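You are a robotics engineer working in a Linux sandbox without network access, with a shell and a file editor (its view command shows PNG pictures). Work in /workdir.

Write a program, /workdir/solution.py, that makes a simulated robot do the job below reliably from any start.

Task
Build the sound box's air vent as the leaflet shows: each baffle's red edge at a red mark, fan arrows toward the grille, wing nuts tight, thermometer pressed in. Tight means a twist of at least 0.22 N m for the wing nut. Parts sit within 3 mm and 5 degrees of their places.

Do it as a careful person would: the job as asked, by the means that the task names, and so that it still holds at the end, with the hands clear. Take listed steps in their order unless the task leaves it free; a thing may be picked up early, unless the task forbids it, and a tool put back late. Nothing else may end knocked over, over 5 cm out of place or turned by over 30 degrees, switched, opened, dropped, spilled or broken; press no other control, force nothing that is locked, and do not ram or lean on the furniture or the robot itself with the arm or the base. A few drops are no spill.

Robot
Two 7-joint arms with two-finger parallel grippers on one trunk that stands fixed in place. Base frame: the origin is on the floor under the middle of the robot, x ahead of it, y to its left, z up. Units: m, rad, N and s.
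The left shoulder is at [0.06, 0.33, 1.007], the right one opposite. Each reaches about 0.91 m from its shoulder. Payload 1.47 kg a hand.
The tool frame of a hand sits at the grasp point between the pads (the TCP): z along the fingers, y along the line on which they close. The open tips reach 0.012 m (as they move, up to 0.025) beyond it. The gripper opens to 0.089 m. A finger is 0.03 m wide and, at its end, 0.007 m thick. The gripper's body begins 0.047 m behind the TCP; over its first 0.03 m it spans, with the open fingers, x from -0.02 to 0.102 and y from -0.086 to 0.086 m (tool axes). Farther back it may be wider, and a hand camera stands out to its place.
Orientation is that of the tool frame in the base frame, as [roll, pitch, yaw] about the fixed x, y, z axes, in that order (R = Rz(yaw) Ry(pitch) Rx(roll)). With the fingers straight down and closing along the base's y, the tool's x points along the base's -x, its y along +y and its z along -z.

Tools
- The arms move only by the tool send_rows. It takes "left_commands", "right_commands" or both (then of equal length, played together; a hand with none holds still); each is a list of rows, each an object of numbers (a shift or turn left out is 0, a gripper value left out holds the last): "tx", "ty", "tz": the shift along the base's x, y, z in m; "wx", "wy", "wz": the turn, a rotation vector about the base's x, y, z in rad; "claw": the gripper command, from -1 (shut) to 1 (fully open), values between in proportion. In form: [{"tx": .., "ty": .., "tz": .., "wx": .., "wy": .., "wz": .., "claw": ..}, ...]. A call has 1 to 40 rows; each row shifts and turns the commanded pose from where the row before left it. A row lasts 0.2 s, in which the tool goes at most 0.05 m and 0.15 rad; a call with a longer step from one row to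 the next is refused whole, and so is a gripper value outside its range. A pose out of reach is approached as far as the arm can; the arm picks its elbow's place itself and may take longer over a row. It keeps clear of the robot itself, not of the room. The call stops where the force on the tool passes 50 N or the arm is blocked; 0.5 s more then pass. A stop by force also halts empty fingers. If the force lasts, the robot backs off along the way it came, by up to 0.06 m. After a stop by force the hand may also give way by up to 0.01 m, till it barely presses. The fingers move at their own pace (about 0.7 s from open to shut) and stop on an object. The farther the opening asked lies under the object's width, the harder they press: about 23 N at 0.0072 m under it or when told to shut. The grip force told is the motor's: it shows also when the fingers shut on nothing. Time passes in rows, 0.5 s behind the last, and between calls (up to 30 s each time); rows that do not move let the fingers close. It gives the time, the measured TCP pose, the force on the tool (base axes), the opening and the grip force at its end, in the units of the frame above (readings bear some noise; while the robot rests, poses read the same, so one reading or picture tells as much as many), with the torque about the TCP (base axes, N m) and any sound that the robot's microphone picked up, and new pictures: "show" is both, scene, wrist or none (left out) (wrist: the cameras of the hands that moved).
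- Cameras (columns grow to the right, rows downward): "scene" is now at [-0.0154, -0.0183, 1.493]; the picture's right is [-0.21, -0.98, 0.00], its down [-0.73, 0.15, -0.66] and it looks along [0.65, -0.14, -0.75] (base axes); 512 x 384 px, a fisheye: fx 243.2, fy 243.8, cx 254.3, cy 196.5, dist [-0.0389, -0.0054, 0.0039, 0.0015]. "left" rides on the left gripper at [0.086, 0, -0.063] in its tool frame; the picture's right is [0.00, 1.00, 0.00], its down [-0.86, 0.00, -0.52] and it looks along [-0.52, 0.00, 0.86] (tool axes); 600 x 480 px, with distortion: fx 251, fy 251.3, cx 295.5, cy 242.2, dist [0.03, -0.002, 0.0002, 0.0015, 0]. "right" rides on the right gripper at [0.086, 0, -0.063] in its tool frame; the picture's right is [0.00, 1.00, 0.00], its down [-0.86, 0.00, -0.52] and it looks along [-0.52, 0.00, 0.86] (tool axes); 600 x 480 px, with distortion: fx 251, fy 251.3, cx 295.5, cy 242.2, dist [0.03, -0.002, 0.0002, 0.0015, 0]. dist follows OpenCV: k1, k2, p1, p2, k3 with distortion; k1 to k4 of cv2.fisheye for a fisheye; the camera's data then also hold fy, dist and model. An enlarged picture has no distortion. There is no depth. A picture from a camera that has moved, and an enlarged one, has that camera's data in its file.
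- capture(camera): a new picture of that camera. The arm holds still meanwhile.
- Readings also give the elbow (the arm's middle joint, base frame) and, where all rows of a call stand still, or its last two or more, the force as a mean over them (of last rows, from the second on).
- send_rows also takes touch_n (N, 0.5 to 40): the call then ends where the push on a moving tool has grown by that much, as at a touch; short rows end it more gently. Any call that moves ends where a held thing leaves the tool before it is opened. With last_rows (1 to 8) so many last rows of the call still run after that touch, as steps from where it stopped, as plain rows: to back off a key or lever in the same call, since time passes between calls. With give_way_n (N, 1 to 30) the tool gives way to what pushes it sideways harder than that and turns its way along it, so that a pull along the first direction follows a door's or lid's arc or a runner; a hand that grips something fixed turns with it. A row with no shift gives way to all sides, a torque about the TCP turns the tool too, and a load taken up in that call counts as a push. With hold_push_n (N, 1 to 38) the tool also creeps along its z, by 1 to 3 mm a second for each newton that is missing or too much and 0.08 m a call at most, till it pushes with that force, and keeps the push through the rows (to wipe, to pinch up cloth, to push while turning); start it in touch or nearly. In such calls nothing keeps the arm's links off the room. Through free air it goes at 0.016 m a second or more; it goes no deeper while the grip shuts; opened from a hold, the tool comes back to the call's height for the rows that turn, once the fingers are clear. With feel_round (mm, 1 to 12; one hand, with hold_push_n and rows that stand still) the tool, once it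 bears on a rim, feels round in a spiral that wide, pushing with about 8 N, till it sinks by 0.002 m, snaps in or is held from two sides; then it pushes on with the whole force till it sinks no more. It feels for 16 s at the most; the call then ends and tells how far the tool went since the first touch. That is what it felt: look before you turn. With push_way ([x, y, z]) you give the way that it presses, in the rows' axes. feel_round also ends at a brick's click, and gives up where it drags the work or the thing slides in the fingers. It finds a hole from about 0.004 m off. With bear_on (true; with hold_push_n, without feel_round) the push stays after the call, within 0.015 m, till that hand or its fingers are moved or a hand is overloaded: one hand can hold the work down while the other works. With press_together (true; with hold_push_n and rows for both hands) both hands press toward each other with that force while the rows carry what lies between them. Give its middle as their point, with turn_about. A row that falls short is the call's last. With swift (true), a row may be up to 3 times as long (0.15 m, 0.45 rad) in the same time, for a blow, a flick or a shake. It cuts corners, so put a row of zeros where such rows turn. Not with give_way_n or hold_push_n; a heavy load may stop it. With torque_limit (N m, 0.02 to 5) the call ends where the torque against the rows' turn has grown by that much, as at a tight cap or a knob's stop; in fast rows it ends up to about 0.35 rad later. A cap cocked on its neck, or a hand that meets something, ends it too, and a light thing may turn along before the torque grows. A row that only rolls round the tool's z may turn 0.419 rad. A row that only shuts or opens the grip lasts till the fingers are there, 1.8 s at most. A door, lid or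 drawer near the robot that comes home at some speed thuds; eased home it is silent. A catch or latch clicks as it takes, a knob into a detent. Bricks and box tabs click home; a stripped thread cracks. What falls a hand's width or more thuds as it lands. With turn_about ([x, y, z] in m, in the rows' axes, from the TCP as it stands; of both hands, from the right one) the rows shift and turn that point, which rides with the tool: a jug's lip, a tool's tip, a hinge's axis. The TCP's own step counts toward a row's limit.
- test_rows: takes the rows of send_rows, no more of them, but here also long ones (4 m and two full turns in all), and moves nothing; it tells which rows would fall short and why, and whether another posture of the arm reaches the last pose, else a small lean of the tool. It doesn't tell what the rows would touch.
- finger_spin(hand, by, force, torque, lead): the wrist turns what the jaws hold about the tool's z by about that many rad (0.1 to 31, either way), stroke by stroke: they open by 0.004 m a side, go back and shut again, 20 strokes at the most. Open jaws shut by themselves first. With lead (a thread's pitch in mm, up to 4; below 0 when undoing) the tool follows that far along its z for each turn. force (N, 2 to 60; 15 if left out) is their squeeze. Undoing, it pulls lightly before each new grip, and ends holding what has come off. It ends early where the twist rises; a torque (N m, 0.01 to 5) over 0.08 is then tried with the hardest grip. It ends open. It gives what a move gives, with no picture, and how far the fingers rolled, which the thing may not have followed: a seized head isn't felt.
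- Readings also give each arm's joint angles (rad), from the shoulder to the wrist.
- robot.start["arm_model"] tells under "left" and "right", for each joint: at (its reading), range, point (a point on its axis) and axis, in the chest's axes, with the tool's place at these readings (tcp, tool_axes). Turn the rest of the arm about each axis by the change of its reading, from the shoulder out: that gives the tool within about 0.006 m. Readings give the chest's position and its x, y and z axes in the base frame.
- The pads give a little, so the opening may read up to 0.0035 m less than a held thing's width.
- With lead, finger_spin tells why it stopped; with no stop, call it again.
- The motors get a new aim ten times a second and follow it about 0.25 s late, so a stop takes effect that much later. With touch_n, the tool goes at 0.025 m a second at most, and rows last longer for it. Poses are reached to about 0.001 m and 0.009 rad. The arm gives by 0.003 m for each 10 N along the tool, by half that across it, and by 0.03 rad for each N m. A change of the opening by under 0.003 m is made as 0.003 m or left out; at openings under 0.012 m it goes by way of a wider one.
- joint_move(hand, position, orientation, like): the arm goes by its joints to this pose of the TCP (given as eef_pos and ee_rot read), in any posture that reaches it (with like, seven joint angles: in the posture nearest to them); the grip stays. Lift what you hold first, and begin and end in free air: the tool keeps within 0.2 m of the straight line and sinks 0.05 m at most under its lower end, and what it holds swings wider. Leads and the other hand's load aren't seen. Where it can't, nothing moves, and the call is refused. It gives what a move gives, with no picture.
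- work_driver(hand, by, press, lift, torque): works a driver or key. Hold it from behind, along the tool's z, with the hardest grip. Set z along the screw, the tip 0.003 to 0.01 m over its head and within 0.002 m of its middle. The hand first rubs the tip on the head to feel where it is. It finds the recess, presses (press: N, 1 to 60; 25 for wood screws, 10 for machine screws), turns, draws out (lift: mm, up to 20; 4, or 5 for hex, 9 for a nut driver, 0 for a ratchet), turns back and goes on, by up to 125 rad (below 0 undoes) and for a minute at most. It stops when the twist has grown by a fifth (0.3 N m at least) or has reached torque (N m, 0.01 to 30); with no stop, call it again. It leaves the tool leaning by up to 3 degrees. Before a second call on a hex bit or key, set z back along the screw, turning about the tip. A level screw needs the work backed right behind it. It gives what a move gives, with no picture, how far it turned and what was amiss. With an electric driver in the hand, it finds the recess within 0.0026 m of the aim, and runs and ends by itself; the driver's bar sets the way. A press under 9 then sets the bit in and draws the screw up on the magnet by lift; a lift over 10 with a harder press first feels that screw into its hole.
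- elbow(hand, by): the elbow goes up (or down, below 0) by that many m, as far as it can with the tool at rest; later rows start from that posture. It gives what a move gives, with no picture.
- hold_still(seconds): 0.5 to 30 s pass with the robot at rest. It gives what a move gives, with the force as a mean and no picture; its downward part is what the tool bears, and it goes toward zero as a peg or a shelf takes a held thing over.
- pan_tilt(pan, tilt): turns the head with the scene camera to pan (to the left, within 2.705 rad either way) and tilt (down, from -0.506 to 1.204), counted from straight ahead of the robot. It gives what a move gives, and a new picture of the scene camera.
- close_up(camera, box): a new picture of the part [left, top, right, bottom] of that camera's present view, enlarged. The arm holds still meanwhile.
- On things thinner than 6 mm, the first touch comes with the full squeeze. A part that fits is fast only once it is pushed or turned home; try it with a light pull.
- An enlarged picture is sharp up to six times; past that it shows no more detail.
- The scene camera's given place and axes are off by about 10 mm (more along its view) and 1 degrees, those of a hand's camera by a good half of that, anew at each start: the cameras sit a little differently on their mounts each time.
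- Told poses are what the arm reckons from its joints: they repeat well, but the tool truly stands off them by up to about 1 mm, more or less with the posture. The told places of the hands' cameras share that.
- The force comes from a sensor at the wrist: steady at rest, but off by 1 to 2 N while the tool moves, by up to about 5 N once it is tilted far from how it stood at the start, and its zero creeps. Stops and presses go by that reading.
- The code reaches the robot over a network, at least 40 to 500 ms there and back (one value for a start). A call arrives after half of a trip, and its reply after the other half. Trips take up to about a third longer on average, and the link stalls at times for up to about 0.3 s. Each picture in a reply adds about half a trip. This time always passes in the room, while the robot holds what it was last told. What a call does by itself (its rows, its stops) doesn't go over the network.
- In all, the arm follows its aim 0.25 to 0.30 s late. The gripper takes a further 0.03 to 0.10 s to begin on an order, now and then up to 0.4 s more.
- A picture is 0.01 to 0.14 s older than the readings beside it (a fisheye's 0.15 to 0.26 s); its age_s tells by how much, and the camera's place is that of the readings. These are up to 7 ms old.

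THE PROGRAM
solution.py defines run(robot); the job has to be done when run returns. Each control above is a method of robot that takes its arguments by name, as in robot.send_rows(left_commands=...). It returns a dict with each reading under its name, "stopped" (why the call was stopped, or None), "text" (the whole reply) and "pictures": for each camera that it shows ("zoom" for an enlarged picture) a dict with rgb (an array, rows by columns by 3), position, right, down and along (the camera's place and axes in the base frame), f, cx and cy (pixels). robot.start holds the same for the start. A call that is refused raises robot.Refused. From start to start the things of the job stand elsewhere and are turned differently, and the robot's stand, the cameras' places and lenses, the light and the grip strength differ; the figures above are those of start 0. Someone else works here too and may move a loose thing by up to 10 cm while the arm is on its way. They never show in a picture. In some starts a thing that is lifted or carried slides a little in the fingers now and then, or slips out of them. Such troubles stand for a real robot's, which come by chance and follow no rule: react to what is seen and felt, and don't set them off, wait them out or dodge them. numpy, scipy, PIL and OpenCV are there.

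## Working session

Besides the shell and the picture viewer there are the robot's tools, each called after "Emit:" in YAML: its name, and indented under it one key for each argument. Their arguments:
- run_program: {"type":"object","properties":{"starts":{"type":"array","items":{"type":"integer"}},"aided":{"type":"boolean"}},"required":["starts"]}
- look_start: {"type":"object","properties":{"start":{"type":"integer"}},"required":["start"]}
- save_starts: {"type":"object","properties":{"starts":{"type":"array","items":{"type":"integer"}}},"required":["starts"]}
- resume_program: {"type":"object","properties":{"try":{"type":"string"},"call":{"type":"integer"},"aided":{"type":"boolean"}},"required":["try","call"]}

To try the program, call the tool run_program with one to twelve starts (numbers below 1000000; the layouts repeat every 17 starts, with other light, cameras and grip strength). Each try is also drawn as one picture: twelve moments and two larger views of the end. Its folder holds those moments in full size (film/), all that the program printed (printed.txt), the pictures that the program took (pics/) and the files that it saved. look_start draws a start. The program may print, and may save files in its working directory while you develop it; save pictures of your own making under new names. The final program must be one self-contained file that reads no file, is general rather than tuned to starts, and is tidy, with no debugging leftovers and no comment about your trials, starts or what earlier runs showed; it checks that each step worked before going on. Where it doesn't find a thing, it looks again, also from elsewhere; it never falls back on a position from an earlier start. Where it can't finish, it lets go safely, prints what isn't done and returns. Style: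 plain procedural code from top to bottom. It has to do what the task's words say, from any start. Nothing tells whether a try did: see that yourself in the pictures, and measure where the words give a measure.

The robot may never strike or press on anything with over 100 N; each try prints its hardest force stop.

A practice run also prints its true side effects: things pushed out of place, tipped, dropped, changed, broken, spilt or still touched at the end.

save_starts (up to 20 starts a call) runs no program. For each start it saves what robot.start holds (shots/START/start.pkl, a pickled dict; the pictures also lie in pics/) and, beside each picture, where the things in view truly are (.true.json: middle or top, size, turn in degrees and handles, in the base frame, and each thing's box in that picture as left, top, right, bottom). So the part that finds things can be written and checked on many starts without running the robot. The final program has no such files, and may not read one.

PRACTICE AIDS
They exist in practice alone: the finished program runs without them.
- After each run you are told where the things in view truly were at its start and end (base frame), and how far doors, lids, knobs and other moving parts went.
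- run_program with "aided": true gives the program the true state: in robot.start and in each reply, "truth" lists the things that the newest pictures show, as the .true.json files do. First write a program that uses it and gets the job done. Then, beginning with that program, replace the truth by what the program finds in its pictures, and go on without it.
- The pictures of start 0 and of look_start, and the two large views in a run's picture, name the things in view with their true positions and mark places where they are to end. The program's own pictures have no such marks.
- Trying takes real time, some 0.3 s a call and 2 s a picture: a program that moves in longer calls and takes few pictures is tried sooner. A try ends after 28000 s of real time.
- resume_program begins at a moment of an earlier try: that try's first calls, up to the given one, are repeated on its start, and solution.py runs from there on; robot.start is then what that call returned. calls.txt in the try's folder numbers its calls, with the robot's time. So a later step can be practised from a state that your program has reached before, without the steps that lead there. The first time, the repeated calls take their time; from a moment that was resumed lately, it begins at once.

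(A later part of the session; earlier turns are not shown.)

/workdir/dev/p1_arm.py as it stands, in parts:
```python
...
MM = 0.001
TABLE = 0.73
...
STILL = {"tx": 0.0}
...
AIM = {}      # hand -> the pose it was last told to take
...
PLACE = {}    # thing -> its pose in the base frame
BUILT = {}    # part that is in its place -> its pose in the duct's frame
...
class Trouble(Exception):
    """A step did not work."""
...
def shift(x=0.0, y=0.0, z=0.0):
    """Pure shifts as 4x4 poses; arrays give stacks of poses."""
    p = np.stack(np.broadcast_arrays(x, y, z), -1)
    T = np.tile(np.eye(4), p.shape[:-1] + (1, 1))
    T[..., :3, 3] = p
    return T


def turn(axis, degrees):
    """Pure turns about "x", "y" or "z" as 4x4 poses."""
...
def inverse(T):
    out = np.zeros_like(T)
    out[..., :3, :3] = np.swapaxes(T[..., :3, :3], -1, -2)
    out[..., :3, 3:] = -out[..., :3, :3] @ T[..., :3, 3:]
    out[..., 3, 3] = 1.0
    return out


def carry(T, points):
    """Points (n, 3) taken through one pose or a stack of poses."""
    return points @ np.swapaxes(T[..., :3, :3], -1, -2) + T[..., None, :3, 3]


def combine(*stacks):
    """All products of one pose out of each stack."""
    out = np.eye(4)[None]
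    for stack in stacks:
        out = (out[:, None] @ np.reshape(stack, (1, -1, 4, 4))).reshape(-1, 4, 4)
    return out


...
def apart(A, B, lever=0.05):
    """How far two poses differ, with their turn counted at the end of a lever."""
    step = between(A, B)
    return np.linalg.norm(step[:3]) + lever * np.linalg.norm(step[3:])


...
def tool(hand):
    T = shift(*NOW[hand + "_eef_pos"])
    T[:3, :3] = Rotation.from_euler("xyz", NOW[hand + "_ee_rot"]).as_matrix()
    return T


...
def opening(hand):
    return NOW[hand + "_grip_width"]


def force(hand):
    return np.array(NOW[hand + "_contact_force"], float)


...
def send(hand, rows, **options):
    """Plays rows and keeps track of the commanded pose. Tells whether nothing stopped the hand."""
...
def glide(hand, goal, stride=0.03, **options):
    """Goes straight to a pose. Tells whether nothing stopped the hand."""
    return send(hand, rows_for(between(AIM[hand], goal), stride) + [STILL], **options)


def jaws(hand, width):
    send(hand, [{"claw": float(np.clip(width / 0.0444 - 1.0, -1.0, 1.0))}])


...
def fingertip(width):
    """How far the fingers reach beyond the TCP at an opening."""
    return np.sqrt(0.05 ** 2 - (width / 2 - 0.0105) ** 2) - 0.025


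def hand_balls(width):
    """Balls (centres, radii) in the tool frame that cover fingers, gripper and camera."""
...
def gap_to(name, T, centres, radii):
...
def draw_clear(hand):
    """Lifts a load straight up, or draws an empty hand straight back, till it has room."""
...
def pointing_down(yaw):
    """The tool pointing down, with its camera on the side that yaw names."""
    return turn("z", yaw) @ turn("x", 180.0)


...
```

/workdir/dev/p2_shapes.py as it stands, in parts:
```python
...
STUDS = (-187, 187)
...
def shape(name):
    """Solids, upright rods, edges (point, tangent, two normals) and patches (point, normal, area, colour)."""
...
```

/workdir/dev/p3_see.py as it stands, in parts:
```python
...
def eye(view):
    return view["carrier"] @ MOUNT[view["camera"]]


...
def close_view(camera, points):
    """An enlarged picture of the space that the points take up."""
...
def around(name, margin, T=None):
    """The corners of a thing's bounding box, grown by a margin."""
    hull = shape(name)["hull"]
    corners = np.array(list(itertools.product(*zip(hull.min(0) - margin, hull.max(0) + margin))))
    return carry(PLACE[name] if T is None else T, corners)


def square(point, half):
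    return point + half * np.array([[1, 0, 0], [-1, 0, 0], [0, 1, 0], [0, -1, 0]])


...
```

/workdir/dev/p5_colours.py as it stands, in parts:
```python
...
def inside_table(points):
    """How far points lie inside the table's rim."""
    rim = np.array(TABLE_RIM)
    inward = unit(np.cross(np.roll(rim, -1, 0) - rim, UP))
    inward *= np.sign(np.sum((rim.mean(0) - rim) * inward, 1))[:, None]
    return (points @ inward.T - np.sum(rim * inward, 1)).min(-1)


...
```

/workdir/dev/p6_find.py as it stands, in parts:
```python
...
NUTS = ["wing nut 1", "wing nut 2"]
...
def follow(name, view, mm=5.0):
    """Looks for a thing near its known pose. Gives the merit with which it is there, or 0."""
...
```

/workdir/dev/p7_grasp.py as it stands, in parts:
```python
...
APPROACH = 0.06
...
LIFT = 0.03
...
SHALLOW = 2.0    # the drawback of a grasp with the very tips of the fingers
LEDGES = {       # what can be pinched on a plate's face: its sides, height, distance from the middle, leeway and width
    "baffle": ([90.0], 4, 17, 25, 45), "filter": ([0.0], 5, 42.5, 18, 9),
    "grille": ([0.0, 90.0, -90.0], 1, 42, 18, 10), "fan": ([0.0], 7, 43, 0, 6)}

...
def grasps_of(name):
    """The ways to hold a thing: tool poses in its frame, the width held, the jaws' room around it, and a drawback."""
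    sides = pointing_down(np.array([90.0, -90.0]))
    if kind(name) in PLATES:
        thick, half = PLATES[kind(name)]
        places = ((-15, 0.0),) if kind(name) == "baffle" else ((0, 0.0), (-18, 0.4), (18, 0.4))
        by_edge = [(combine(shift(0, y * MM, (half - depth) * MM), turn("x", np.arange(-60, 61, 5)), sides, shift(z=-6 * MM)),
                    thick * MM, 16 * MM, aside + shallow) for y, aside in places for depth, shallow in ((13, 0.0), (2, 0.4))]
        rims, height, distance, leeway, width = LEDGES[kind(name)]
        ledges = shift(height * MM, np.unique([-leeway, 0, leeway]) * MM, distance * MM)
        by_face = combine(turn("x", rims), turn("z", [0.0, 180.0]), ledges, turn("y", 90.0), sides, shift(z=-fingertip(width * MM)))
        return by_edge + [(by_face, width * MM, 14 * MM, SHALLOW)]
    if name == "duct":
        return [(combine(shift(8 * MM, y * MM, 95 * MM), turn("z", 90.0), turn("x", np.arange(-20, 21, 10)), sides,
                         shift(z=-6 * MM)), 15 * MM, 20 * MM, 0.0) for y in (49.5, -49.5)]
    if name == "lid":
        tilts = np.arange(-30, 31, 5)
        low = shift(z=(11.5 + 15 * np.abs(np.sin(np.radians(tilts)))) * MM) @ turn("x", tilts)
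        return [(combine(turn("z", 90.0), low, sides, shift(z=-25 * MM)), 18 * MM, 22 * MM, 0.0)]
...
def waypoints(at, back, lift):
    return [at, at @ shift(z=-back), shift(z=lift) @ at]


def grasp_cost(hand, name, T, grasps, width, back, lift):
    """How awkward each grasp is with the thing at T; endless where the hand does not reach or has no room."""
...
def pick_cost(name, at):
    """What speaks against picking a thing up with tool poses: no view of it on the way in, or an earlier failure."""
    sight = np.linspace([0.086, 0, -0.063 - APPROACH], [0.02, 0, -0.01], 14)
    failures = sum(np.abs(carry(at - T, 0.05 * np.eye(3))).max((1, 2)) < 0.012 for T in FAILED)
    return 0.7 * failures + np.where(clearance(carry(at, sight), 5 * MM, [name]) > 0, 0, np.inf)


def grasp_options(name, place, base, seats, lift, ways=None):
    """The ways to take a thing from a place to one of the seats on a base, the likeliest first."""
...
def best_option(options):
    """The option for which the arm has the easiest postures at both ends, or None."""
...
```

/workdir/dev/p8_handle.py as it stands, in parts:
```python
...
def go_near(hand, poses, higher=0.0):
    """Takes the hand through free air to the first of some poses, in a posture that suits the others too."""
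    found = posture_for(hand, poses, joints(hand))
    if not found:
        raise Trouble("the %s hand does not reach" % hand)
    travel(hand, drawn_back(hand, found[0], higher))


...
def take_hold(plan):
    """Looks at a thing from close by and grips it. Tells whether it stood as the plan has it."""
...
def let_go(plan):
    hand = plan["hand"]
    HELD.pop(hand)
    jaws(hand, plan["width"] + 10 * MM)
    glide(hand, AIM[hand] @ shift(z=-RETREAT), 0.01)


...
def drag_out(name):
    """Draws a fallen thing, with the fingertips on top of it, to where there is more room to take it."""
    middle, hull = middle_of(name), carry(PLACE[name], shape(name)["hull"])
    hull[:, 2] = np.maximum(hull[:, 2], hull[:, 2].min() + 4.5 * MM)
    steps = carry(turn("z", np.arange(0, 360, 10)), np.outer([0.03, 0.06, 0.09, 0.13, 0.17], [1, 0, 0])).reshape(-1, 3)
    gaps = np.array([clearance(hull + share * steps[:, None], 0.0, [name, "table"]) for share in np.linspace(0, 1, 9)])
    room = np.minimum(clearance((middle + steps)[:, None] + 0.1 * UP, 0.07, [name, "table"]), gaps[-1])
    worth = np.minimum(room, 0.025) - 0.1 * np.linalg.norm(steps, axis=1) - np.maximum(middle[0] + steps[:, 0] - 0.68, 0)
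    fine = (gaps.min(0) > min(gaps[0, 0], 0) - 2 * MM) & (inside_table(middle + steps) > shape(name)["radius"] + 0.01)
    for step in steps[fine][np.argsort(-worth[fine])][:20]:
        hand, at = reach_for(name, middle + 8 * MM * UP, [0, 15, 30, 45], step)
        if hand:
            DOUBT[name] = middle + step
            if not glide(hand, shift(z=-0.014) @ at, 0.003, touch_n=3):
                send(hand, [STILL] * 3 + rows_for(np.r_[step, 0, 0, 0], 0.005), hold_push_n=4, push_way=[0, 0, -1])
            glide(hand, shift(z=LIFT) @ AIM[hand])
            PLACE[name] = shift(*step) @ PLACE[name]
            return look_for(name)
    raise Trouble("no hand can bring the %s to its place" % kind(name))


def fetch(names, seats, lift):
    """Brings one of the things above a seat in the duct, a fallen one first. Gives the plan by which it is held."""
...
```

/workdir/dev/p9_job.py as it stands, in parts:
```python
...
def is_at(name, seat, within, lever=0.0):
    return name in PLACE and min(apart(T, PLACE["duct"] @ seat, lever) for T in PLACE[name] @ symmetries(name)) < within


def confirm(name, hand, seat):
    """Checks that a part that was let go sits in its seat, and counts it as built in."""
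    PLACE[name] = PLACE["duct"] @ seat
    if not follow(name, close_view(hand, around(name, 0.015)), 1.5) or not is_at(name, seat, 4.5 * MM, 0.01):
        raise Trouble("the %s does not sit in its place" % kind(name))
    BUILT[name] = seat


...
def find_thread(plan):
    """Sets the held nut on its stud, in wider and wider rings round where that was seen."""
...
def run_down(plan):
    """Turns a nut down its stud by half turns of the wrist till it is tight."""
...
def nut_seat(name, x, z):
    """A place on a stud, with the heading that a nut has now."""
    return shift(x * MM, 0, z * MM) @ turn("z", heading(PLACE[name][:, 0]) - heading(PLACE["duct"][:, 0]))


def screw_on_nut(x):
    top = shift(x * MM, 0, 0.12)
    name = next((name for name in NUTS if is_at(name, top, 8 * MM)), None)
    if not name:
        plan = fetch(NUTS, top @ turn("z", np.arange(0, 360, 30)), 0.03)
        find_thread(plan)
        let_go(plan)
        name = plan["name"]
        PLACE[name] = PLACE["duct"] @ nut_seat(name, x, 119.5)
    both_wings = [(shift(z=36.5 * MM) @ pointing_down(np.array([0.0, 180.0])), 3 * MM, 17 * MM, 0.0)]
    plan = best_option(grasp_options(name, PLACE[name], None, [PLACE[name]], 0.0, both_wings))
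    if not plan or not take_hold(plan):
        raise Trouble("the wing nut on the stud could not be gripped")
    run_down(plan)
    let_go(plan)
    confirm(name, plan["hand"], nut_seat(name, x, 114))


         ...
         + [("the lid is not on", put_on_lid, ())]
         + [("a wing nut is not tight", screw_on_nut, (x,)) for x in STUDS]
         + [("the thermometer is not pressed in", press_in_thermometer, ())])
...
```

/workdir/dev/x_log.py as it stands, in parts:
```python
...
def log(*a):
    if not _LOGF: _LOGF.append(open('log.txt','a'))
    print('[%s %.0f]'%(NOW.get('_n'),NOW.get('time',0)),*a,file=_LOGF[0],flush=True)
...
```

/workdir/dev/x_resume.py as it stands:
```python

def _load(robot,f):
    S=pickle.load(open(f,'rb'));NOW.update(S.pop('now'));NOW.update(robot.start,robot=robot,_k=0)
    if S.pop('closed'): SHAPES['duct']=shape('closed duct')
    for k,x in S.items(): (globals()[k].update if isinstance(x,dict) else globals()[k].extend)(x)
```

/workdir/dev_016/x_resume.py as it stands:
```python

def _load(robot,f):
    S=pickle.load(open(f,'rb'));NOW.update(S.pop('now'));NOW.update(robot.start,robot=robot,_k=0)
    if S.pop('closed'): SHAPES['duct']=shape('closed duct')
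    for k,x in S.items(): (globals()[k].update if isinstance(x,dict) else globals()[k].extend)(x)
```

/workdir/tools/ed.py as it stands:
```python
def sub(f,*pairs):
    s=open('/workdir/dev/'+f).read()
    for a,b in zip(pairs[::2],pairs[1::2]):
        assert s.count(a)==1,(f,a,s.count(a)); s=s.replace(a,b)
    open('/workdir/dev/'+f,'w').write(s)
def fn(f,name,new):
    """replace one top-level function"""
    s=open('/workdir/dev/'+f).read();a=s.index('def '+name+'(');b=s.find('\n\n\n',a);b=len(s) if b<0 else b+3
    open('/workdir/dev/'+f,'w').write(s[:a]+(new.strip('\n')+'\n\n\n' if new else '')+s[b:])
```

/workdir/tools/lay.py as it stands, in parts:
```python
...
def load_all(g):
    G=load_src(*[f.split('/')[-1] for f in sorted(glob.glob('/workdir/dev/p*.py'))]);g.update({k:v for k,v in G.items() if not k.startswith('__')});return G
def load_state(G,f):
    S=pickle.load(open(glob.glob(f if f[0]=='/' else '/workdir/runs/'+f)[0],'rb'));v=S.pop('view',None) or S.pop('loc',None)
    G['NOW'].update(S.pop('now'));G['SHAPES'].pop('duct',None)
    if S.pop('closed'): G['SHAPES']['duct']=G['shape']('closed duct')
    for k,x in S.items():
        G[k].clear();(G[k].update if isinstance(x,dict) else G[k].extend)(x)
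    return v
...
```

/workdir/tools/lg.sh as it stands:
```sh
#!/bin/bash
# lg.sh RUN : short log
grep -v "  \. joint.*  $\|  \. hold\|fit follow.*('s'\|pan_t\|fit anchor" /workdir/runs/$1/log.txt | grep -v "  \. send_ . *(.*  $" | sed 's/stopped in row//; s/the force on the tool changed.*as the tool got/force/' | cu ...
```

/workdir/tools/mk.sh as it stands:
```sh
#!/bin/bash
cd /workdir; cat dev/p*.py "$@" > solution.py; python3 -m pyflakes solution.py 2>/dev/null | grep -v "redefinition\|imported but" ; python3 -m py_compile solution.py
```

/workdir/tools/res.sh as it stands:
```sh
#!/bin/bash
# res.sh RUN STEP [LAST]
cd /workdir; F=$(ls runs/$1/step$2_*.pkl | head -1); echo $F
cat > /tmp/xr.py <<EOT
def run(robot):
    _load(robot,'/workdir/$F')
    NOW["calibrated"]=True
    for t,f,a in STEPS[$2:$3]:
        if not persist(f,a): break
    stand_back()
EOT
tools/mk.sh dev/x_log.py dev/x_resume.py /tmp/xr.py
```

View /workdir/pics/m.png

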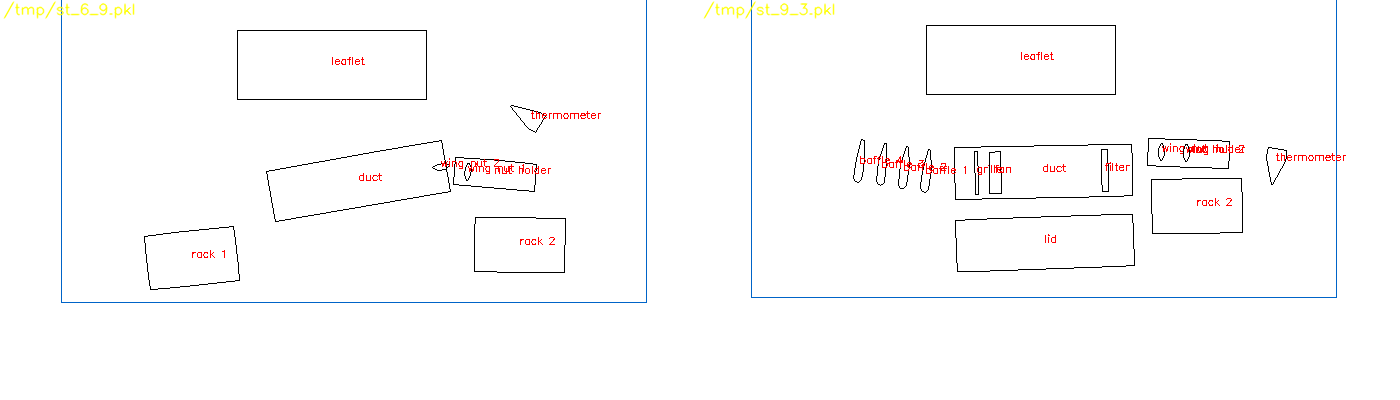

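```bash
cd /workdir; export OMP_NUM_THREADS=1; cat > /tmp/d1.py <<'E'
import sys;sys.path.insert(0,'tools')
from lay import *
G=load_all(globals());load_state(G,'/tmp/st_6_9.pkl')
n='wing nut 1';T=PLACE[n];print((inverse(PLACE['duct'])@T).round(3))
for grasps,width,room,dr in grasps_of(n)[:2]+[(shift(z=36.5 * MM) @ pointing_down(np.array([0.0, 180.0])), 3 * MM, 17 * MM, 0.0)]:
    print(pick_cost(n,T@grasps).round(1), grasp_cost('right',n,T,grasps,width+room,APPROACH,LIFT).round(1))
    p,r=hand_balls(width+room);r=r+.004*(r>.01)
    for o in PLACE:
        g=gap_to(o,PLACE[o],carry(T@grasps,p),r)
        if g.min()<.002: print(o,(g*1e3).round(0))
E
python3 /tmp/d1.py
```

```text
[[-0.259  0.966  0.    -0.243]
 [-0.966 -0.259  0.     0.022]
 [ 0.    -0.     1.     0.06 ]
 [ 0.     0.     0.     1.   ]]
[0. 0. 0. 0. 0. 0. 0. 0. 0. 0. 0. 0. 0. 0. 0. 0.] [inf inf inf inf inf inf inf inf inf inf inf inf inf inf inf inf]
duct [-4. -4. -1. -1.  0.  0.  1.  1.  6.  6.  5.  5.  3.  3. -0. -0.]
wing nut 2 [ 13.  13.   4.   4.  -6.  -6. -13. -13.  -2.  -2.  -9.  -9.  -7.  -7.
  -1.  -1.]
[0. 0. 0. 0. 0. 0. 0. 0. 0. 0. 0. 0. 0. 0. 0. 0.] [inf inf inf inf inf inf inf inf inf inf inf inf inf inf inf inf]
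duct [-2. -2.  1.  1.  2.  2.  3.  3.  8.  8.  6.  6.  4.  4.  1.  1.]
wing nut 2 [ 14.  14.   6.   6.  -4.  -4. -10. -10.  -2.  -2.  -7.  -7.  -7.  -7.
  -1.  -1.]
[0. 0.] [inf inf]
wing nut 2 [-4. -4.]
```

```bash
cd /workdir; export OMP_NUM_THREADS=1; cat tools/ed.py; python3 - <<'E'
import sys;sys.path.insert(0,'tools')
from ed import *
fn('p9_job.py','screw_on_nut','''def next_stud():
    """A stud on which a nut has been started, and that nut; else the free stud farthest from the loose nuts."""
    free = [x for x in STUDS if not any(name in BUILT and is_at(name, shift(x * MM, 0, 0.12), 0.02) for name in NUTS)]
    loose = [name for name in NUTS if name not in BUILT]
    for x, name in itertools.product(free, loose):
        if is_at(name, shift(x * MM, 0, 0.12), 8 * MM):
            return x, name
    return max(free, key=lambda x: apart(PLACE["duct"] @ shift(x * MM), PLACE[loose[0]], 0.0)), None


def screw_on_nut():
    x, name = next_stud()
    if not name:
        plan = fetch(NUTS, shift(x * MM, 0, 0.12) @ turn("z", np.arange(0, 360, 30)), 0.03)
        find_thread(plan)
        let_go(plan)
        name = plan["name"]
        PLACE[name] = PLACE["duct"] @ nut_seat(name, x, 119.5)
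    both_wings = [(shift(z=36.5 * MM) @ pointing_down(np.array([0.0, 180.0])), 3 * MM, 17 * MM, 0.0)]
    plan = best_option(grasp_options(name, PLACE[name], None, [PLACE[name]], 0.0, both_wings))
    if not plan or not take_hold(plan):
        raise Trouble("the wing nut on the stud could not be gripped")
    run_down(plan)
    let_go(plan)
    confirm(name, plan["hand"], nut_seat(name, x, 114))
''')
sub('p9_job.py','''[("a wing nut is not tight", screw_on_nut, (x,)) for x in STUDS]''','''[("a wing nut is not tight", screw_on_nut, ())] * len(STUDS)''')
sub('p8_handle.py','''    fine = (gaps.min(0) > min(gaps[0, 0], 0) - 2 * MM) & (inside_table(middle + steps) > shape(name)["radius"] + 0.01)
''','''    fine = ((gaps.min(0) > min(gaps[0, 0], 0) - 2 * MM) & (inside_table(middle + steps) > shape(name)["radius"] + 0.01)
            & (middle[2] < TABLE + 0.04))
''')
E
python3 tools/fake.py 6 0 & python3 tools/fake.py 14 5; wait
```

```text
def sub(f,*pairs):
    s=open('/workdir/dev/'+f).read()
    for a,b in zip(pairs[::2],pairs[1::2]):
        assert s.count(a)==1,(f,a,s.count(a)); s=s.replace(a,b)
    open('/workdir/dev/'+f,'w').write(s)
def fn(f,name,new):
    """replace one top-level function"""
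    s=open('/workdir/dev/'+f).read();a=s.index('def '+name+'(');b=s.find('\n\n\n',a);b=len(s) if b<0 else b+3
    open('/workdir/dev/'+f,'w').write(s[:a]+(new.strip('\n')+'\n\n\n' if new else '')+s[b:])
6 0:r5/5(0.7) | 1:r25/25(0.7) | 2:r30/30(1.4) JUMP0.7-draw_clear | 3:l30/30(2.1) | 4:l20/20(1.1) | 5:l20/20(1.0) JUMP0.7-bring | 6:l10/10(0.4) JUMP1.2-draw_clear | 7:l20/20(0.7) | 8:r0/0(0.8) l0/0(0.3) | 9:r0/0(0.9) | 10:r43/30(2.1)  17s
14 0:r25/25(1.2) | 1:r0/0(0.3) | 2:r0/0(0.7) | 3:l5/5(0.3) | 4:l10/10(0.4) | 5:l15/15(0.8) | 6:l20/20(1.0) | 7:r5/5(0.2) | 8:r10/10(0.8) l0/0(0.4) | 9:r0/0(0.3) | 10:r50/49(5.1) r23/50(1.5)  23s
0 0:r15/15(0.7) | 1:r15/15(0.4) | 2:r15/15(0.9) | 3:r5/5(0.7) | 4:l30/30(2.2) | 5:l35/35(2.7) | 6:l20/20(0.9) | 7:r10/10(0.4) | 8:r20/20(1.4) l0/0(0.5) | 9:r30/30(1.3) r0/0(0.4) | 10:r33/40(1.5)  15s
5 0:r15/15(0.7) | 1:r25/25(0.9) | 2:r30/30(1.4) | 3:l25/25(2.4) | 4:l15/15(1.0) | 5:l20/20(0.8) | 6:l10/10(0.3) | 7:l20/20(0.7) | 8:r0/0(0.8) l0/0(0.3) | 9:r0/0(0.5) | 10:r33/40(1.8)  11s
```

```bash
cd /workdir; export OMP_NUM_THREADS=1; cat > /tmp/xr.py <<'E'
def run(robot):
    _load(robot,'/workdir/runs/021_start2/step0_255.pkl')
    hand='right'
    for name,cases in (('filter',((90,-5),(90,-9),(270,-7),(0,-7),(90,6),(90,0))),('grille',((90,-5),(270,-8),(0,-8),(90,-11))),('fan',((0,0),(90,0),(0,-7),(90,-7)))):
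      _,h,d,_,wd=LEDGES[name]
      for rim,tilt in cases:
          try:
            T=PLACE[name]@(np.eye(4) if PLACE[name][2,0]>0 else turn('z',180.));PLACE[name]=T
            gs=combine(turn('x',rim),shift(h*MM,0,d*MM),turn('y',90.+tilt),pointing_down(np.array([90.,-90.])),shift(z=-fingertip(.01)))
            c=grasp_cost(hand,name,T,shift(x=.004)@gs,.024,APPROACH,LIFT)
            if not np.isfinite(c.min()):
                gs=turn('x',180.)@gs;rim+=180;c=grasp_cost(hand,name,T,shift(x=.004)@gs,.024,APPROACH,LIFT)
                if not np.isfinite(c.min()): log('RESULT',name,rim,tilt,'unreachable');continue
            g=gs[np.argmin(c)]
            at,before,lifted=waypoints(T@g,APPROACH,LIFT);draw_clear(hand);jaws(hand,(wd+14)*MM);go_near(hand,[before,at,lifted])
            follow(name,close_view(hand,around(name,.02)),10);at=PLACE[name]@g
            glide(hand,at@shift(z=-.03));glide(hand,at@shift(z=.005),.004,touch_n=4);z=tool(hand)[2,3]-at[2,3]
            send(hand,[{'claw':-1.},STILL]);w=opening(hand);f=force(hand)
            close_view(hand,square(at[:3,3]+.02*at[:3,2],.035))
            if w<.003: jaws(hand,.024)
            glide(hand,shift(z=.04)@AIM[hand],.005);log('RESULT',name,rim,tilt,'dz %.1f'%(z*1e3),w,opening(hand),f,'bars up',T[:3,2].round(1))
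            if opening(hand)<.014: glide(hand,shift(z=-.003)@at,.004,touch_n=3);jaws(hand,.024)
            glide(hand,before)
            follow(name,close_view(hand,around(name,.02)),10)
          except Trouble as e: log('RESULT',name,rim,tilt,e)
E
tools/mk.sh dev/x_log.py dev/x_resume.py /tmp/xr.py
```

```text
(no output)
```

Emit:
resume_program:
  try: "runs/021_start2"
  call: 255
  aided: true

```text
start 2: the program ran to its end; ended at 831 s after 180 calls; force stops 0; side effects: none; picture: runs/027_start2/film.png
truly, at the start (base frame, m): plywood duct middle [0.645, -0.036, 0.79], turned -104.0 degrees; green grille middle [0.522, -0.385, 0.781], turned -95.0 degrees; fan middle [0.516, -0.45, 0.78], turned 85.0 degrees; baffle board middle [0.548, 0.39, 0.781], turned -114.0 degrees; baffle board middle [0.528, 0.344, 0.781], turned -114.0 degrees; baffle board middle [0.508, 0.299, 0.781], turned -114.0 degrees; baffle board middle [0.488, 0.253, 0.781], turned -114.0 degrees; dust filter middle [0.528, -0.326, 0.781], turned -95.0 degrees; duct lid middle [0.435, -0.01, 0.746], turned -90.0 degrees; wing nut middle [0.65, -0.37, 0.799], turned -6.0 degrees; dial thermometer middle [0.8, -0.312, 0.742], turned 174.0 degrees; baffle holder middle [0.518, 0.321, 0.741], turned -114.0 degrees
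truly, at the end (base frame, m): plywood duct middle [0.645, -0.036, 0.79], turned -104.0 degrees; green grille middle [0.426, -0.607, 0.733], turned 173.0 degrees; fan middle [0.564, -0.615, 0.742], turned 6.0 degrees; baffle board middle [0.548, 0.39, 0.781], turned -114.0 degrees; baffle board middle [0.528, 0.344, 0.781], turned -114.0 degrees; baffle board middle [0.508, 0.299, 0.781], turned -114.0 degrees; baffle board middle [0.488, 0.253, 0.781], turned -114.0 degrees; dust filter middle [0.694, -0.624, 0.737], turned 89.0 degrees; duct lid middle [0.435, -0.01, 0.746], turned -90.0 degrees; wing nut middle [0.65, -0.37, 0.799], turned -6.0 degrees; dial thermometer middle [0.8, -0.312, 0.742], turned 174.0 degrees; fan holder middle [0.522, -0.39, 0.741], turned -95.0 degrees; wing nut holder middle [0.65, -0.374, 0.762], turned -96.0 degrees
```

```bash
cd /workdir; grep RESULT runs/027*/log.txt
```

```text
[264 538] RESULT filter 90 -5 dz 0.1 0.008 0.008 [ 0.6 -0.4  1.7] bars up [-1.   0.1 -0. ]
[277 566] RESULT filter 270 -9 dz -0.9 0.008 0.008 [-0.1 -0.1  3.1] bars up [-1.   0.1  0. ]
[290 594] RESULT filter 270 -7 dz -0.3 0.008 0.008 [-1.   0.5  4. ] bars up [-1.   0.1 -0. ]
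[303 618] RESULT filter 0 -7 dz -0.7 0.008 0.008 [ 0.9 -0.3  1.8] bars up [-1.   0.1 -0. ]
[317 643] RESULT filter 90 6 dz 2.5 0.0 0.024 [0.2 0.  0.1] bars up [-1.   0.1 -0. ]
[329 664] RESULT filter 90 0 dz 0.3 0.0 0.024 [ 0.1 -0.1 -0.1] bars up [-1.   0.1 -0. ]
[340 682] RESULT grille 90 -5 dz -0.3 0.0093 0.0093 [ 0.4 -0.3  1.2] bars up [-0.  1.  0.]
[353 701] RESULT grille 270 -8 dz -0.6 0.0093 0.0093 [0.  0.1 2.5] bars up [-0.  1.  0.]
[366 721] RESULT grille 0 -8 dz -0.7 0.0093 0.0093 [0.4 0.3 2.1] bars up [-0.  1. -0.]
[379 742] RESULT grille 90 -11 dz 0.3 0.009 0.009 [ 0.1 -0.3  0.2] bars up [-0.  1.  0.]
[392 764] RESULT fan 0 0 dz 0.5 0.0058 0.0058 [ 0.2 -0.1  0. ] bars up [ 1. -0. -0.]
[405 784] RESULT fan 90 0 dz 0.5 0.0058 0.0058 [ 0.2 -0.4  0.1] bars up [ 1. -0. -0.]
[418 803] RESULT fan 0 -7 dz -1.1 0.0064 0.0064 [ 0.9 -0.3  1.5] bars up [ 1. -0. -0.]
[431 825] RESULT fan 90 -7 dz -1.2 0.0061 0.0061 [ 0.4 -0.5  1.4] bars up [ 1. -0. -0.]
```

```bash
cd /workdir; export OMP_NUM_THREADS=1; python3 - <<'E'
import sys;sys.path.insert(0,'tools')
from ed import *
sub('p7_grasp.py','''LEDGES = {       # what can be pinched on a plate's face: its sides, height, distance from the middle, leeway and width
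    "baffle": ([90.0], 4, 17, 25, 45), "filter": ([0.0], 5, 42.5, 18, 9),
    "grille": ([0.0, 90.0, -90.0], 1, 42, 18, 10), "fan": ([0.0], 7, 43, 0, 6)}''',
'''LEDGES = {       # what can be pinched on a plate's face: sides, height, distance from the middle, leeway, width, hand's slant
    "baffle": ([90.0], 4, 17, 25, 45, 90.0), "filter": ([0.0], 5, 42.5, 18, 9, 83.0),
    "grille": ([0.0, 90.0, -90.0], 1, 42, 18, 10, 83.0), "fan": ([0.0], 7, 43, 0, 6, 87.0)}''',
'rims, height, distance, leeway, width = LEDGES','rims, height, distance, leeway, width, slant = LEDGES',
'ledges, turn("y", 90.0), sides','ledges, turn("y", slant), sides')
E
tools/mk.sh dev/x_log.py; (DROP=1 timeout 560 python3 tools/fake.py 1 3 > /tmp/fa.txt 2>&1 &) ; DROP=1 timeout 560 python3 tools/fake.py 10 12 ; sleep 20; cat /tmp/fa.txt
```

```text
10 0:[0.46 -0.20] l7/38(7.6) >r57/50(3.8) | 1:[0.55 -0.55] r3/45(6.2) >l45/0(2.1) | 2:[0.45 -0.13] l7/52(6.3) >r45/0(2.5) | 3:[0.65 0.06] l0/45(5.2) >r46/10(2.1) | 4:[0.62 0.10] l0/0(0.3) | 5:[0.65 0.14] l0/45(4.9) >r45/0(1.9) | 6:[0.41 0.48] l0/45(4.5) >r45/0(1.4) | 7:r0/0(0.2) | 8:[0.49 -0.21] r5/82(7.9) r0/0(0.2) | 9:[0.62 -0.29] DRAG60 r5/82(7.7) r0/0(0.2) | 10:[0.64 -0.28] r17/9(1.9) way0.7@3 l33/40(1.4)  61s
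12 0:[0.42 -0.41] r7/45(7.8) >l55/35(3.5) | 1:[0.44 -0.27] r3/45(5.6) >l45/5(2.3) JUMP0.6-hand_over | 2:[0.73 -0.18] DRAG30 r7/45(5.7) >l45/0(1.5) | 3:[0.68 0.20] l20/20(1.4) | 4:[0.68 0.23] l15/15(0.7) | 5:[0.69 0.21] l0/45(4.6) >r45/0(1.1) | 6:[0.68 0.22] l0/45(4.7) >r45/5(1.3) | 7:r0/0(0.2) | 8:[0.72 -0.25] r0/0(0.8) l0/0(0.4) | 9:[0.70 -0.18] DRAG90 DRAG30 DRAG60 FAIL no hand can bring the wing nut to its place DRAG130 FAIL the wing nut could not be taken the right way | 10:[0.77 -0.39] r20/13(2.3) l33/40(1.4)  59s
1 0:[0.47 -0.23] l7/38(7.6) >r57/50(3.9) | 1:[0.44 -0.59] r3/45(5.2) >l45/0(2.1) | 2:[0.48 -0.26] l7/45(6.0) >r46/10(2.6) | 3:[0.60 0.22] l0/45(4.2) >r45/0(1.1) | 4:[0.69 0.03] l15/15(0.7) JUMP1.2-draw_clear | 5:[0.68 -0.02] r20/20(0.6) | 6:[0.63 0.18] DRAG30 l0/45(4.2) >r45/0(1.1) | 7:r0/0(0.2) | 8:[0.59 -0.30] r0/0(0.4) | 9:[0.47 -0.26] DRAG30 r5/82(7.8) r0/0(0.2) | 10:[0.54 -0.40] r33/40(1.5)  51s
3 0:[0.52 -0.33] r7/83(8.4) JUMP0.8-draw_clear way0.7@8 r0/0(0.7) 16s | 1:[0.68 -0.67] r3/45(6.2) >l45/0(2.1) | 2:[0.52 -0.32] r7/45(5.0) >l46/10(1.6) JUMP1.2-draw_clear | 3:[0.70 -0.08] r5/5(0.9) | 4:[0.71 -0.11] l15/15(1.3) | 5:[0.71 -0.06] r0/45(6.5) >l52/30(2.9) | 6:[0.66 0.06] l0/45(5.1) >r45/0(2.0) | 7:r5/5(0.3) JUMP0.6-close_on JUMP0.7-draw_clear | 8:[0.50 -0.35] r5/82(7.9) r0/0(0.2) | 9:[0.58 -0.37] DRAG90 way1.0@16 r5/82(7.9) r0/0(0.2) | 10:[0.79 -0.36] r17/9(1.9) r43/30(1.5)  67s
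```

```bash
cd /workdir; tools/res.sh 021_start2 0 3
```

```text
runs/021_start2/step0_255.pkl
```

Emit:
resume_program:
  try: "runs/021_start2"
  call: 255
  aided: true

```text
start 2: the program ran to its end; ended at 825 s after 141 calls; force stops 0; side effects: none; picture: runs/028_start2/film.png
truly, at the start (base frame, m): plywood duct middle [0.645, -0.036, 0.79], turned -104.0 degrees; green grille middle [0.522, -0.385, 0.781], turned -95.0 degrees; fan middle [0.516, -0.45, 0.78], turned 85.0 degrees; baffle board middle [0.548, 0.39, 0.781], turned -114.0 degrees; baffle board middle [0.528, 0.344, 0.781], turned -114.0 degrees; baffle board middle [0.508, 0.299, 0.781], turned -114.0 degrees; baffle board middle [0.488, 0.253, 0.781], turned -114.0 degrees; dust filter middle [0.528, -0.326, 0.781], turned -95.0 degrees; duct lid middle [0.435, -0.01, 0.746], turned -90.0 degrees; wing nut middle [0.65, -0.37, 0.799], turned -6.0 degrees; dial thermometer middle [0.8, -0.312, 0.742], turned 174.0 degrees; baffle holder middle [0.518, 0.321, 0.741], turned -114.0 degrees
truly, at the end (base frame, m): plywood duct middle [0.645, -0.036, 0.79], turned -104.0 degrees; green grille middle [0.682, 0.109, 0.786], turned 76.0 degrees; fan middle [0.671, 0.068, 0.785], turned -104.0 degrees; baffle board middle [0.548, 0.39, 0.781], turned -114.0 degrees; baffle board middle [0.528, 0.344, 0.781], turned -114.0 degrees; baffle board middle [0.508, 0.299, 0.781], turned -114.0 degrees; baffle board middle [0.488, 0.253, 0.781], turned -114.0 degrees; dust filter middle [0.611, -0.167, 0.786], turned 76.0 degrees; duct lid middle [0.435, -0.01, 0.746], turned -90.0 degrees; wing nut middle [0.657, -0.315, 0.799], turned -6.0 degrees; wing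 nut middle [0.65, -0.37, 0.799], turned -6.0 degrees; dial thermometer middle [0.8, -0.312, 0.742], turned 174.0 degrees; fan holder middle [0.522, -0.39, 0.741], turned -95.0 degrees
```

```bash
cd /workdir; tools/lg.sh 028_start2 170 | head -120
```

```text
[255 520] STEP 0 put_in_plate (['filter'], -136, [0.0, 180.0]) real 0 cpu 1 MB 95
[255 520] PLAN HANDOVER filter right to None cost 6.2 grasp (-29.5 -18.0 45.5 | -97.0 0.0 -90.0) 12.9s
[261 539] fit follow filter [('r', 261)] share 0.84 d (-0.0 -0.7 -0.7 | -0.2 0.0 0.0) ERR(0.0 -0.4 -0.6 yaw 42 tilt 90/90)
[262 544]   . send_ r {'touch_n': 6} (642.5 -573.8 809.9 | 172.9 -0.0 83.7) F [0.2, -0.1, 0.0] M [0.0, 0.02, 0.01] w 23.0 g 0.1  
[263 548]   . send_ r {'touch_n': 4} (648.4 -574.8 765.2 | 172.9 -0.0 83.7) F [0.2, -0.2, 0.6] M [0.03, 0.03, 0.01] w 23.0 g 0.1 STOP  14 (right hand): force 
[265 551]   . send_ r {'touch_n': 12} (648.5 -574.9 795.5 | 172.9 -0.0 83.7) F [0.2, -0.1, -0.4] M [0.03, 0.04, 0.02] w 8.0 g 27.7  
[271 560] fit sight_load filter [('r', 271)] share 0.68 d (0.1 -0.5 0.4 | 0.4 0.0 0.3) ERR(-0.2 -0.1 0.1 yaw 0 tilt 90/90)
[271 560] fit sight_load filter [('r', 271)] share 0.68 d (-0.0 -0.0 6.1 | 0.0 0.0 0.0) ERR(-0.2 -0.1 0.2 yaw 0 tilt 90/90)
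[276 571]   . send_ l {'touch_n': 6} (402.6 58.8 1007.4 | 133.2 -13.9 14.5) F [0.6, 0.2, -0.3] M [-0.04, 0.04, -0.1] w 29.4 g 0.0  
[277 574]   . send_ l {'touch_n': 4} (418.1 28.6 977.2 | 133.2 -13.9 14.5) F [0.3, 0.3, -0.4] M [-0.05, 0.0, -0.07] w 29.4 g 0.0  
[285 588]   . send_ l {'touch_n': 12} (417.6 28.8 1007.8 | 133.2 -14.0 14.4) F [0.6, 0.1, -1.0] M [-0.04, 0.03, -0.1] w 13.4 g 27.6  
[288 592] fit follow duct [('l', 288)] share 0.87 d (0.4 0.3 0.4 | 0.1 -0.1 -0.0) ERR(-0.3 0.5 0.3 yaw -0 tilt 0/0)
[291 592] fit sight_load filter [('l', 289), ('r', 290), ('s', 291)] share 0.65 d (0.8 -0.8 0.6 | -0.0 0.1 0.0) ERR(0.2 -0.3 0.5 yaw -0 tilt 0/90)
[291 592] fit sight_load filter [('l', 289), ('r', 290), ('s', 291)] share 0.65 d (-0.0 -0.0 6.0 | -0.0 0.0 -0.0) ERR(0.2 -0.3 0.5 yaw -0 tilt 0/90)
[292 603]   . send_ l {'touch_n': 5} (609.3 -166.9 927.6 | -179.7 -20.2 -14.3) F [0.0, 0.4, -1.2] M [-0.06, -0.04, -0.04] w 13.4 g 27.7  
[293 611]   . send_ l {'touch_n': 5} (608.9 -166.3 825.0 | -179.7 -20.2 -14.3) F [0.2, 0.3, -0.6] M [-0.06, 0.0, -0.03] w 13.4 g 28.3 STOP  37 (left hand): force 
[293 611] LOWER filter 0.3
[296 614] fit follow filter [('l', 296)] share 1.00 d (-0.5 0.1 -0.1 | 0.0 -0.0 -0.0) ERR(0.2 -0.3 -0.1 yaw -0 tilt 0/90)
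[296 614] STEP 1 put_in_plate (['fan'], 108, [0.0]) real 127 cpu 29 MB 149
[296 614] PLAN HANDOVER fan right to None cost 5.8 grasp (31.4 0.0 44.3 | -93.0 0.0 90.0) 9.3s
[305 638] fit follow fan [('r', 305)] share 0.92 d (-0.2 0.2 -0.4 | -0.6 -0.4 0.2) ERR(0.2 0.1 0.2 yaw 44 tilt 91/90)
[306 641]   . send_ r {'touch_n': 6} (608.2 -612.7 818.8 | 176.5 -0.7 -90.6) F [-0.1, -0.1, -0.2] M [0.02, -0.02, 0.01] w 20.5 g 0.1  
[307 644]   . send_ r {'touch_n': 4} (605.8 -612.8 773.2 | 176.4 -0.6 -90.6) F [-0.2, 0.0, 0.8] M [0.0, 0.05, 0.02] w 20.5 g 0.6 STOP  14 (right hand): force 
[309 648]   . send_ r {'touch_n': 12} (606.1 -612.6 803.1 | 176.5 -0.6 -90.6) F [0.1, -0.3, -1.2] M [0.04, -0.02, 0.01] w 6.1 g 27.2  
[315 656] fit sight_load fan [('r', 315)] share 0.79 d (-0.1 -0.4 -1.0 | 0.2 -1.3 -1.2) ERR(-0.3 0.2 -1.1 yaw -2 tilt 91/134)
[320 665]   . send_ l {'touch_n': 6} (428.7 59.1 1008.5 | 134.6 7.2 -6.9) F [0.0, 0.5, -0.7] M [-0.09, 0.03, -0.02] w 40.6 g 0.0  
[321 669]   . send_ l {'touch_n': 4} (420.2 26.9 977.8 | 134.6 7.2 -6.9) F [-0.4, 0.4, -0.5] M [-0.05, -0.01, 0.02] w 40.6 g 0.0  
[329 682]   . send_ l {'touch_n': 12} (420.0 27.4 1008.2 | 134.7 7.2 -6.9) F [-0.2, 0.6, -1.6] M [-0.09, 0.0, 0.0] w 24.3 g 27.7  
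[333 689] fit follow duct [('l', 333)] share 0.87 d (0.0 -0.6 0.0 | -0.3 0.1 -0.1) ERR(-0.1 0.3 0.4 yaw -0 tilt 0/0)
[336 689] fit sight_load fan [('l', 334), ('r', 335), ('s', 336)] share 0.66 d (0.1 -0.1 0.8 | -1.2 -0.4 0.1) ERR(0.6 1.2 0.7 yaw 0 tilt 1/179)
[336 689] fit sight_load fan [('l', 334), ('r', 335), ('s', 336)] share 0.66 d (0.0 0.0 6.0 | -0.0 0.0 0.0) ERR(0.6 1.2 0.7 yaw 0 tilt 1/179)
[337 703]   . send_ l {'touch_n': 5} (671.4 68.9 927.6 | 179.2 9.4 165.7) F [0.1, 0.9, -1.8] M [-0.12, 0.0, -0.05] w 24.3 g 27.3  
[338 711]   . send_ l {'touch_n': 5} (671.8 69.1 824.3 | 179.2 9.3 165.7) F [-0.2, 0.3, 0.6] M [0.04, 0.06, -0.03] w 24.3 g 28.1  
[338 711] LOWER fan 0.5
[341 714] fit follow fan [('l', 341)] share 0.85 d (0.2 0.5 -0.4 | -0.0 0.0 -0.1) ERR(0.5 1.4 -0.4 yaw -0 tilt 0/180)
[341 714] STEP 2 put_in_plate (['grille'], 149, [0.0, 180.0]) real 270 cpu 52 MB 150
[341 714] PLAN HANDOVER grille right to None cost 5.9 grasp (-25.5 45.0 -18.0 | 173.0 -90.0 0.0) 6.5s
[351 739] fit follow grille [('r', 351)] share 0.99 d (-0.0 -0.6 -0.0 | -0.2 0.1 -0.0) ERR(0.5 -0.3 -0.2 yaw -15 tilt 90/90)
[352 742]   . send_ r {'touch_n': 6} (375.2 -624.4 803.0 | 173.1 -0.2 89.9) F [0.4, 0.3, -0.1] M [-0.05, 0.04, 0.01] w 23.7 g 0.0  
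[353 745]   . send_ r {'touch_n': 4} (382.0 -625.0 757.5 | 173.1 -0.1 89.9) F [-0.1, 0.0, 0.5] M [0.01, 0.01, 0.02] w 23.7 g 0.0 STOP  14 (right hand): force 
[355 749]   . send_ r {'touch_n': 12} (382.1 -624.8 787.4 | 173.1 -0.1 89.9) F [0.1, -0.3, -0.9] M [0.04, 0.03, 0.02] w 9.3 g 28.1  
[361 757] fit sight_load grille [('r', 361)] share 0.89 d (-0.1 0.2 -0.4 | -0.5 -0.2 0.3) ERR(-0.7 1.4 -0.1 yaw -0 tilt 90/90)
[366 764]   . send_ l {'touch_n': 6} (497.8 28.1 978.9 | 127.7 26.7 -30.2) F [0.1, 0.4, -0.1] M [0.01, 0.04, -0.01] w 21.8 g 0.0  
[367 768]   . send_ l {'touch_n': 4} (469.4 4.1 953.9 | 127.7 26.6 -30.2) F [-0.2, 0.4, -0.3] M [0.0, 0.05, 0.01] w 21.8 g 0.0  
[375 781]   . send_ l {'touch_n': 12} (468.9 3.8 983.8 | 127.7 26.6 -30.2) F [0.0, 0.4, -1.3] M [-0.02, 0.05, 0.0] w 6.1 g 27.7  
[381 789] fit follow duct [('l', 381)] share 0.87 d (0.8 -0.1 -0.3 | 0.1 -0.1 0.1) ERR(0.6 0.1 0.0 yaw -0 tilt 0/0)
[384 789] fit sight_load grille [('l', 382), ('r', 383), ('s', 384)] share 0.68 d (-0.0 -0.2 0.9 | 0.5 -0.2 -0.4) ERR(0.3 0.2 -0.2 yaw -0 tilt 0/180)
[384 789] fit sight_load grille [('l', 382), ('r', 383), ('s', 384)] share 0.69 d (0.0 0.1 5.9 | 0.1 -0.1 -0.0) ERR(0.4 0.3 -0.3 yaw -1 tilt 0/180)
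[385 800]   . send_ l {'touch_n': 5} (677.4 110.7 937.1 | 179.0 -49.9 -12.8) F [0.6, 0.3, -1.6] M [-0.02, -0.04, -0.09] w 6.1 g 27.3  
[386 808]   . send_ l {'touch_n': 5} (677.5 111.2 834.4 | 179.0 -50.1 -12.8) F [0.2, 0.6, 2.0] M [-0.01, -0.03, -0.09] w 6.1 g 27.9  
[386 808] LOWER grille 0.4
[389 811] fit follow grille [('l', 389)] share 0.70 d (0.7 1.0 0.2 | 0.1 -0.1 0.5) ERR(0.4 0.7 -0.1 yaw 1 tilt 0/180)
```

```bash
cd /workdir; tools/mk.sh dev/x_log.py; free -m | head -2
```

```text
               total        used        free      shared  buff/cache   available
Mem:            3984         340        3535          13         337        3644
```

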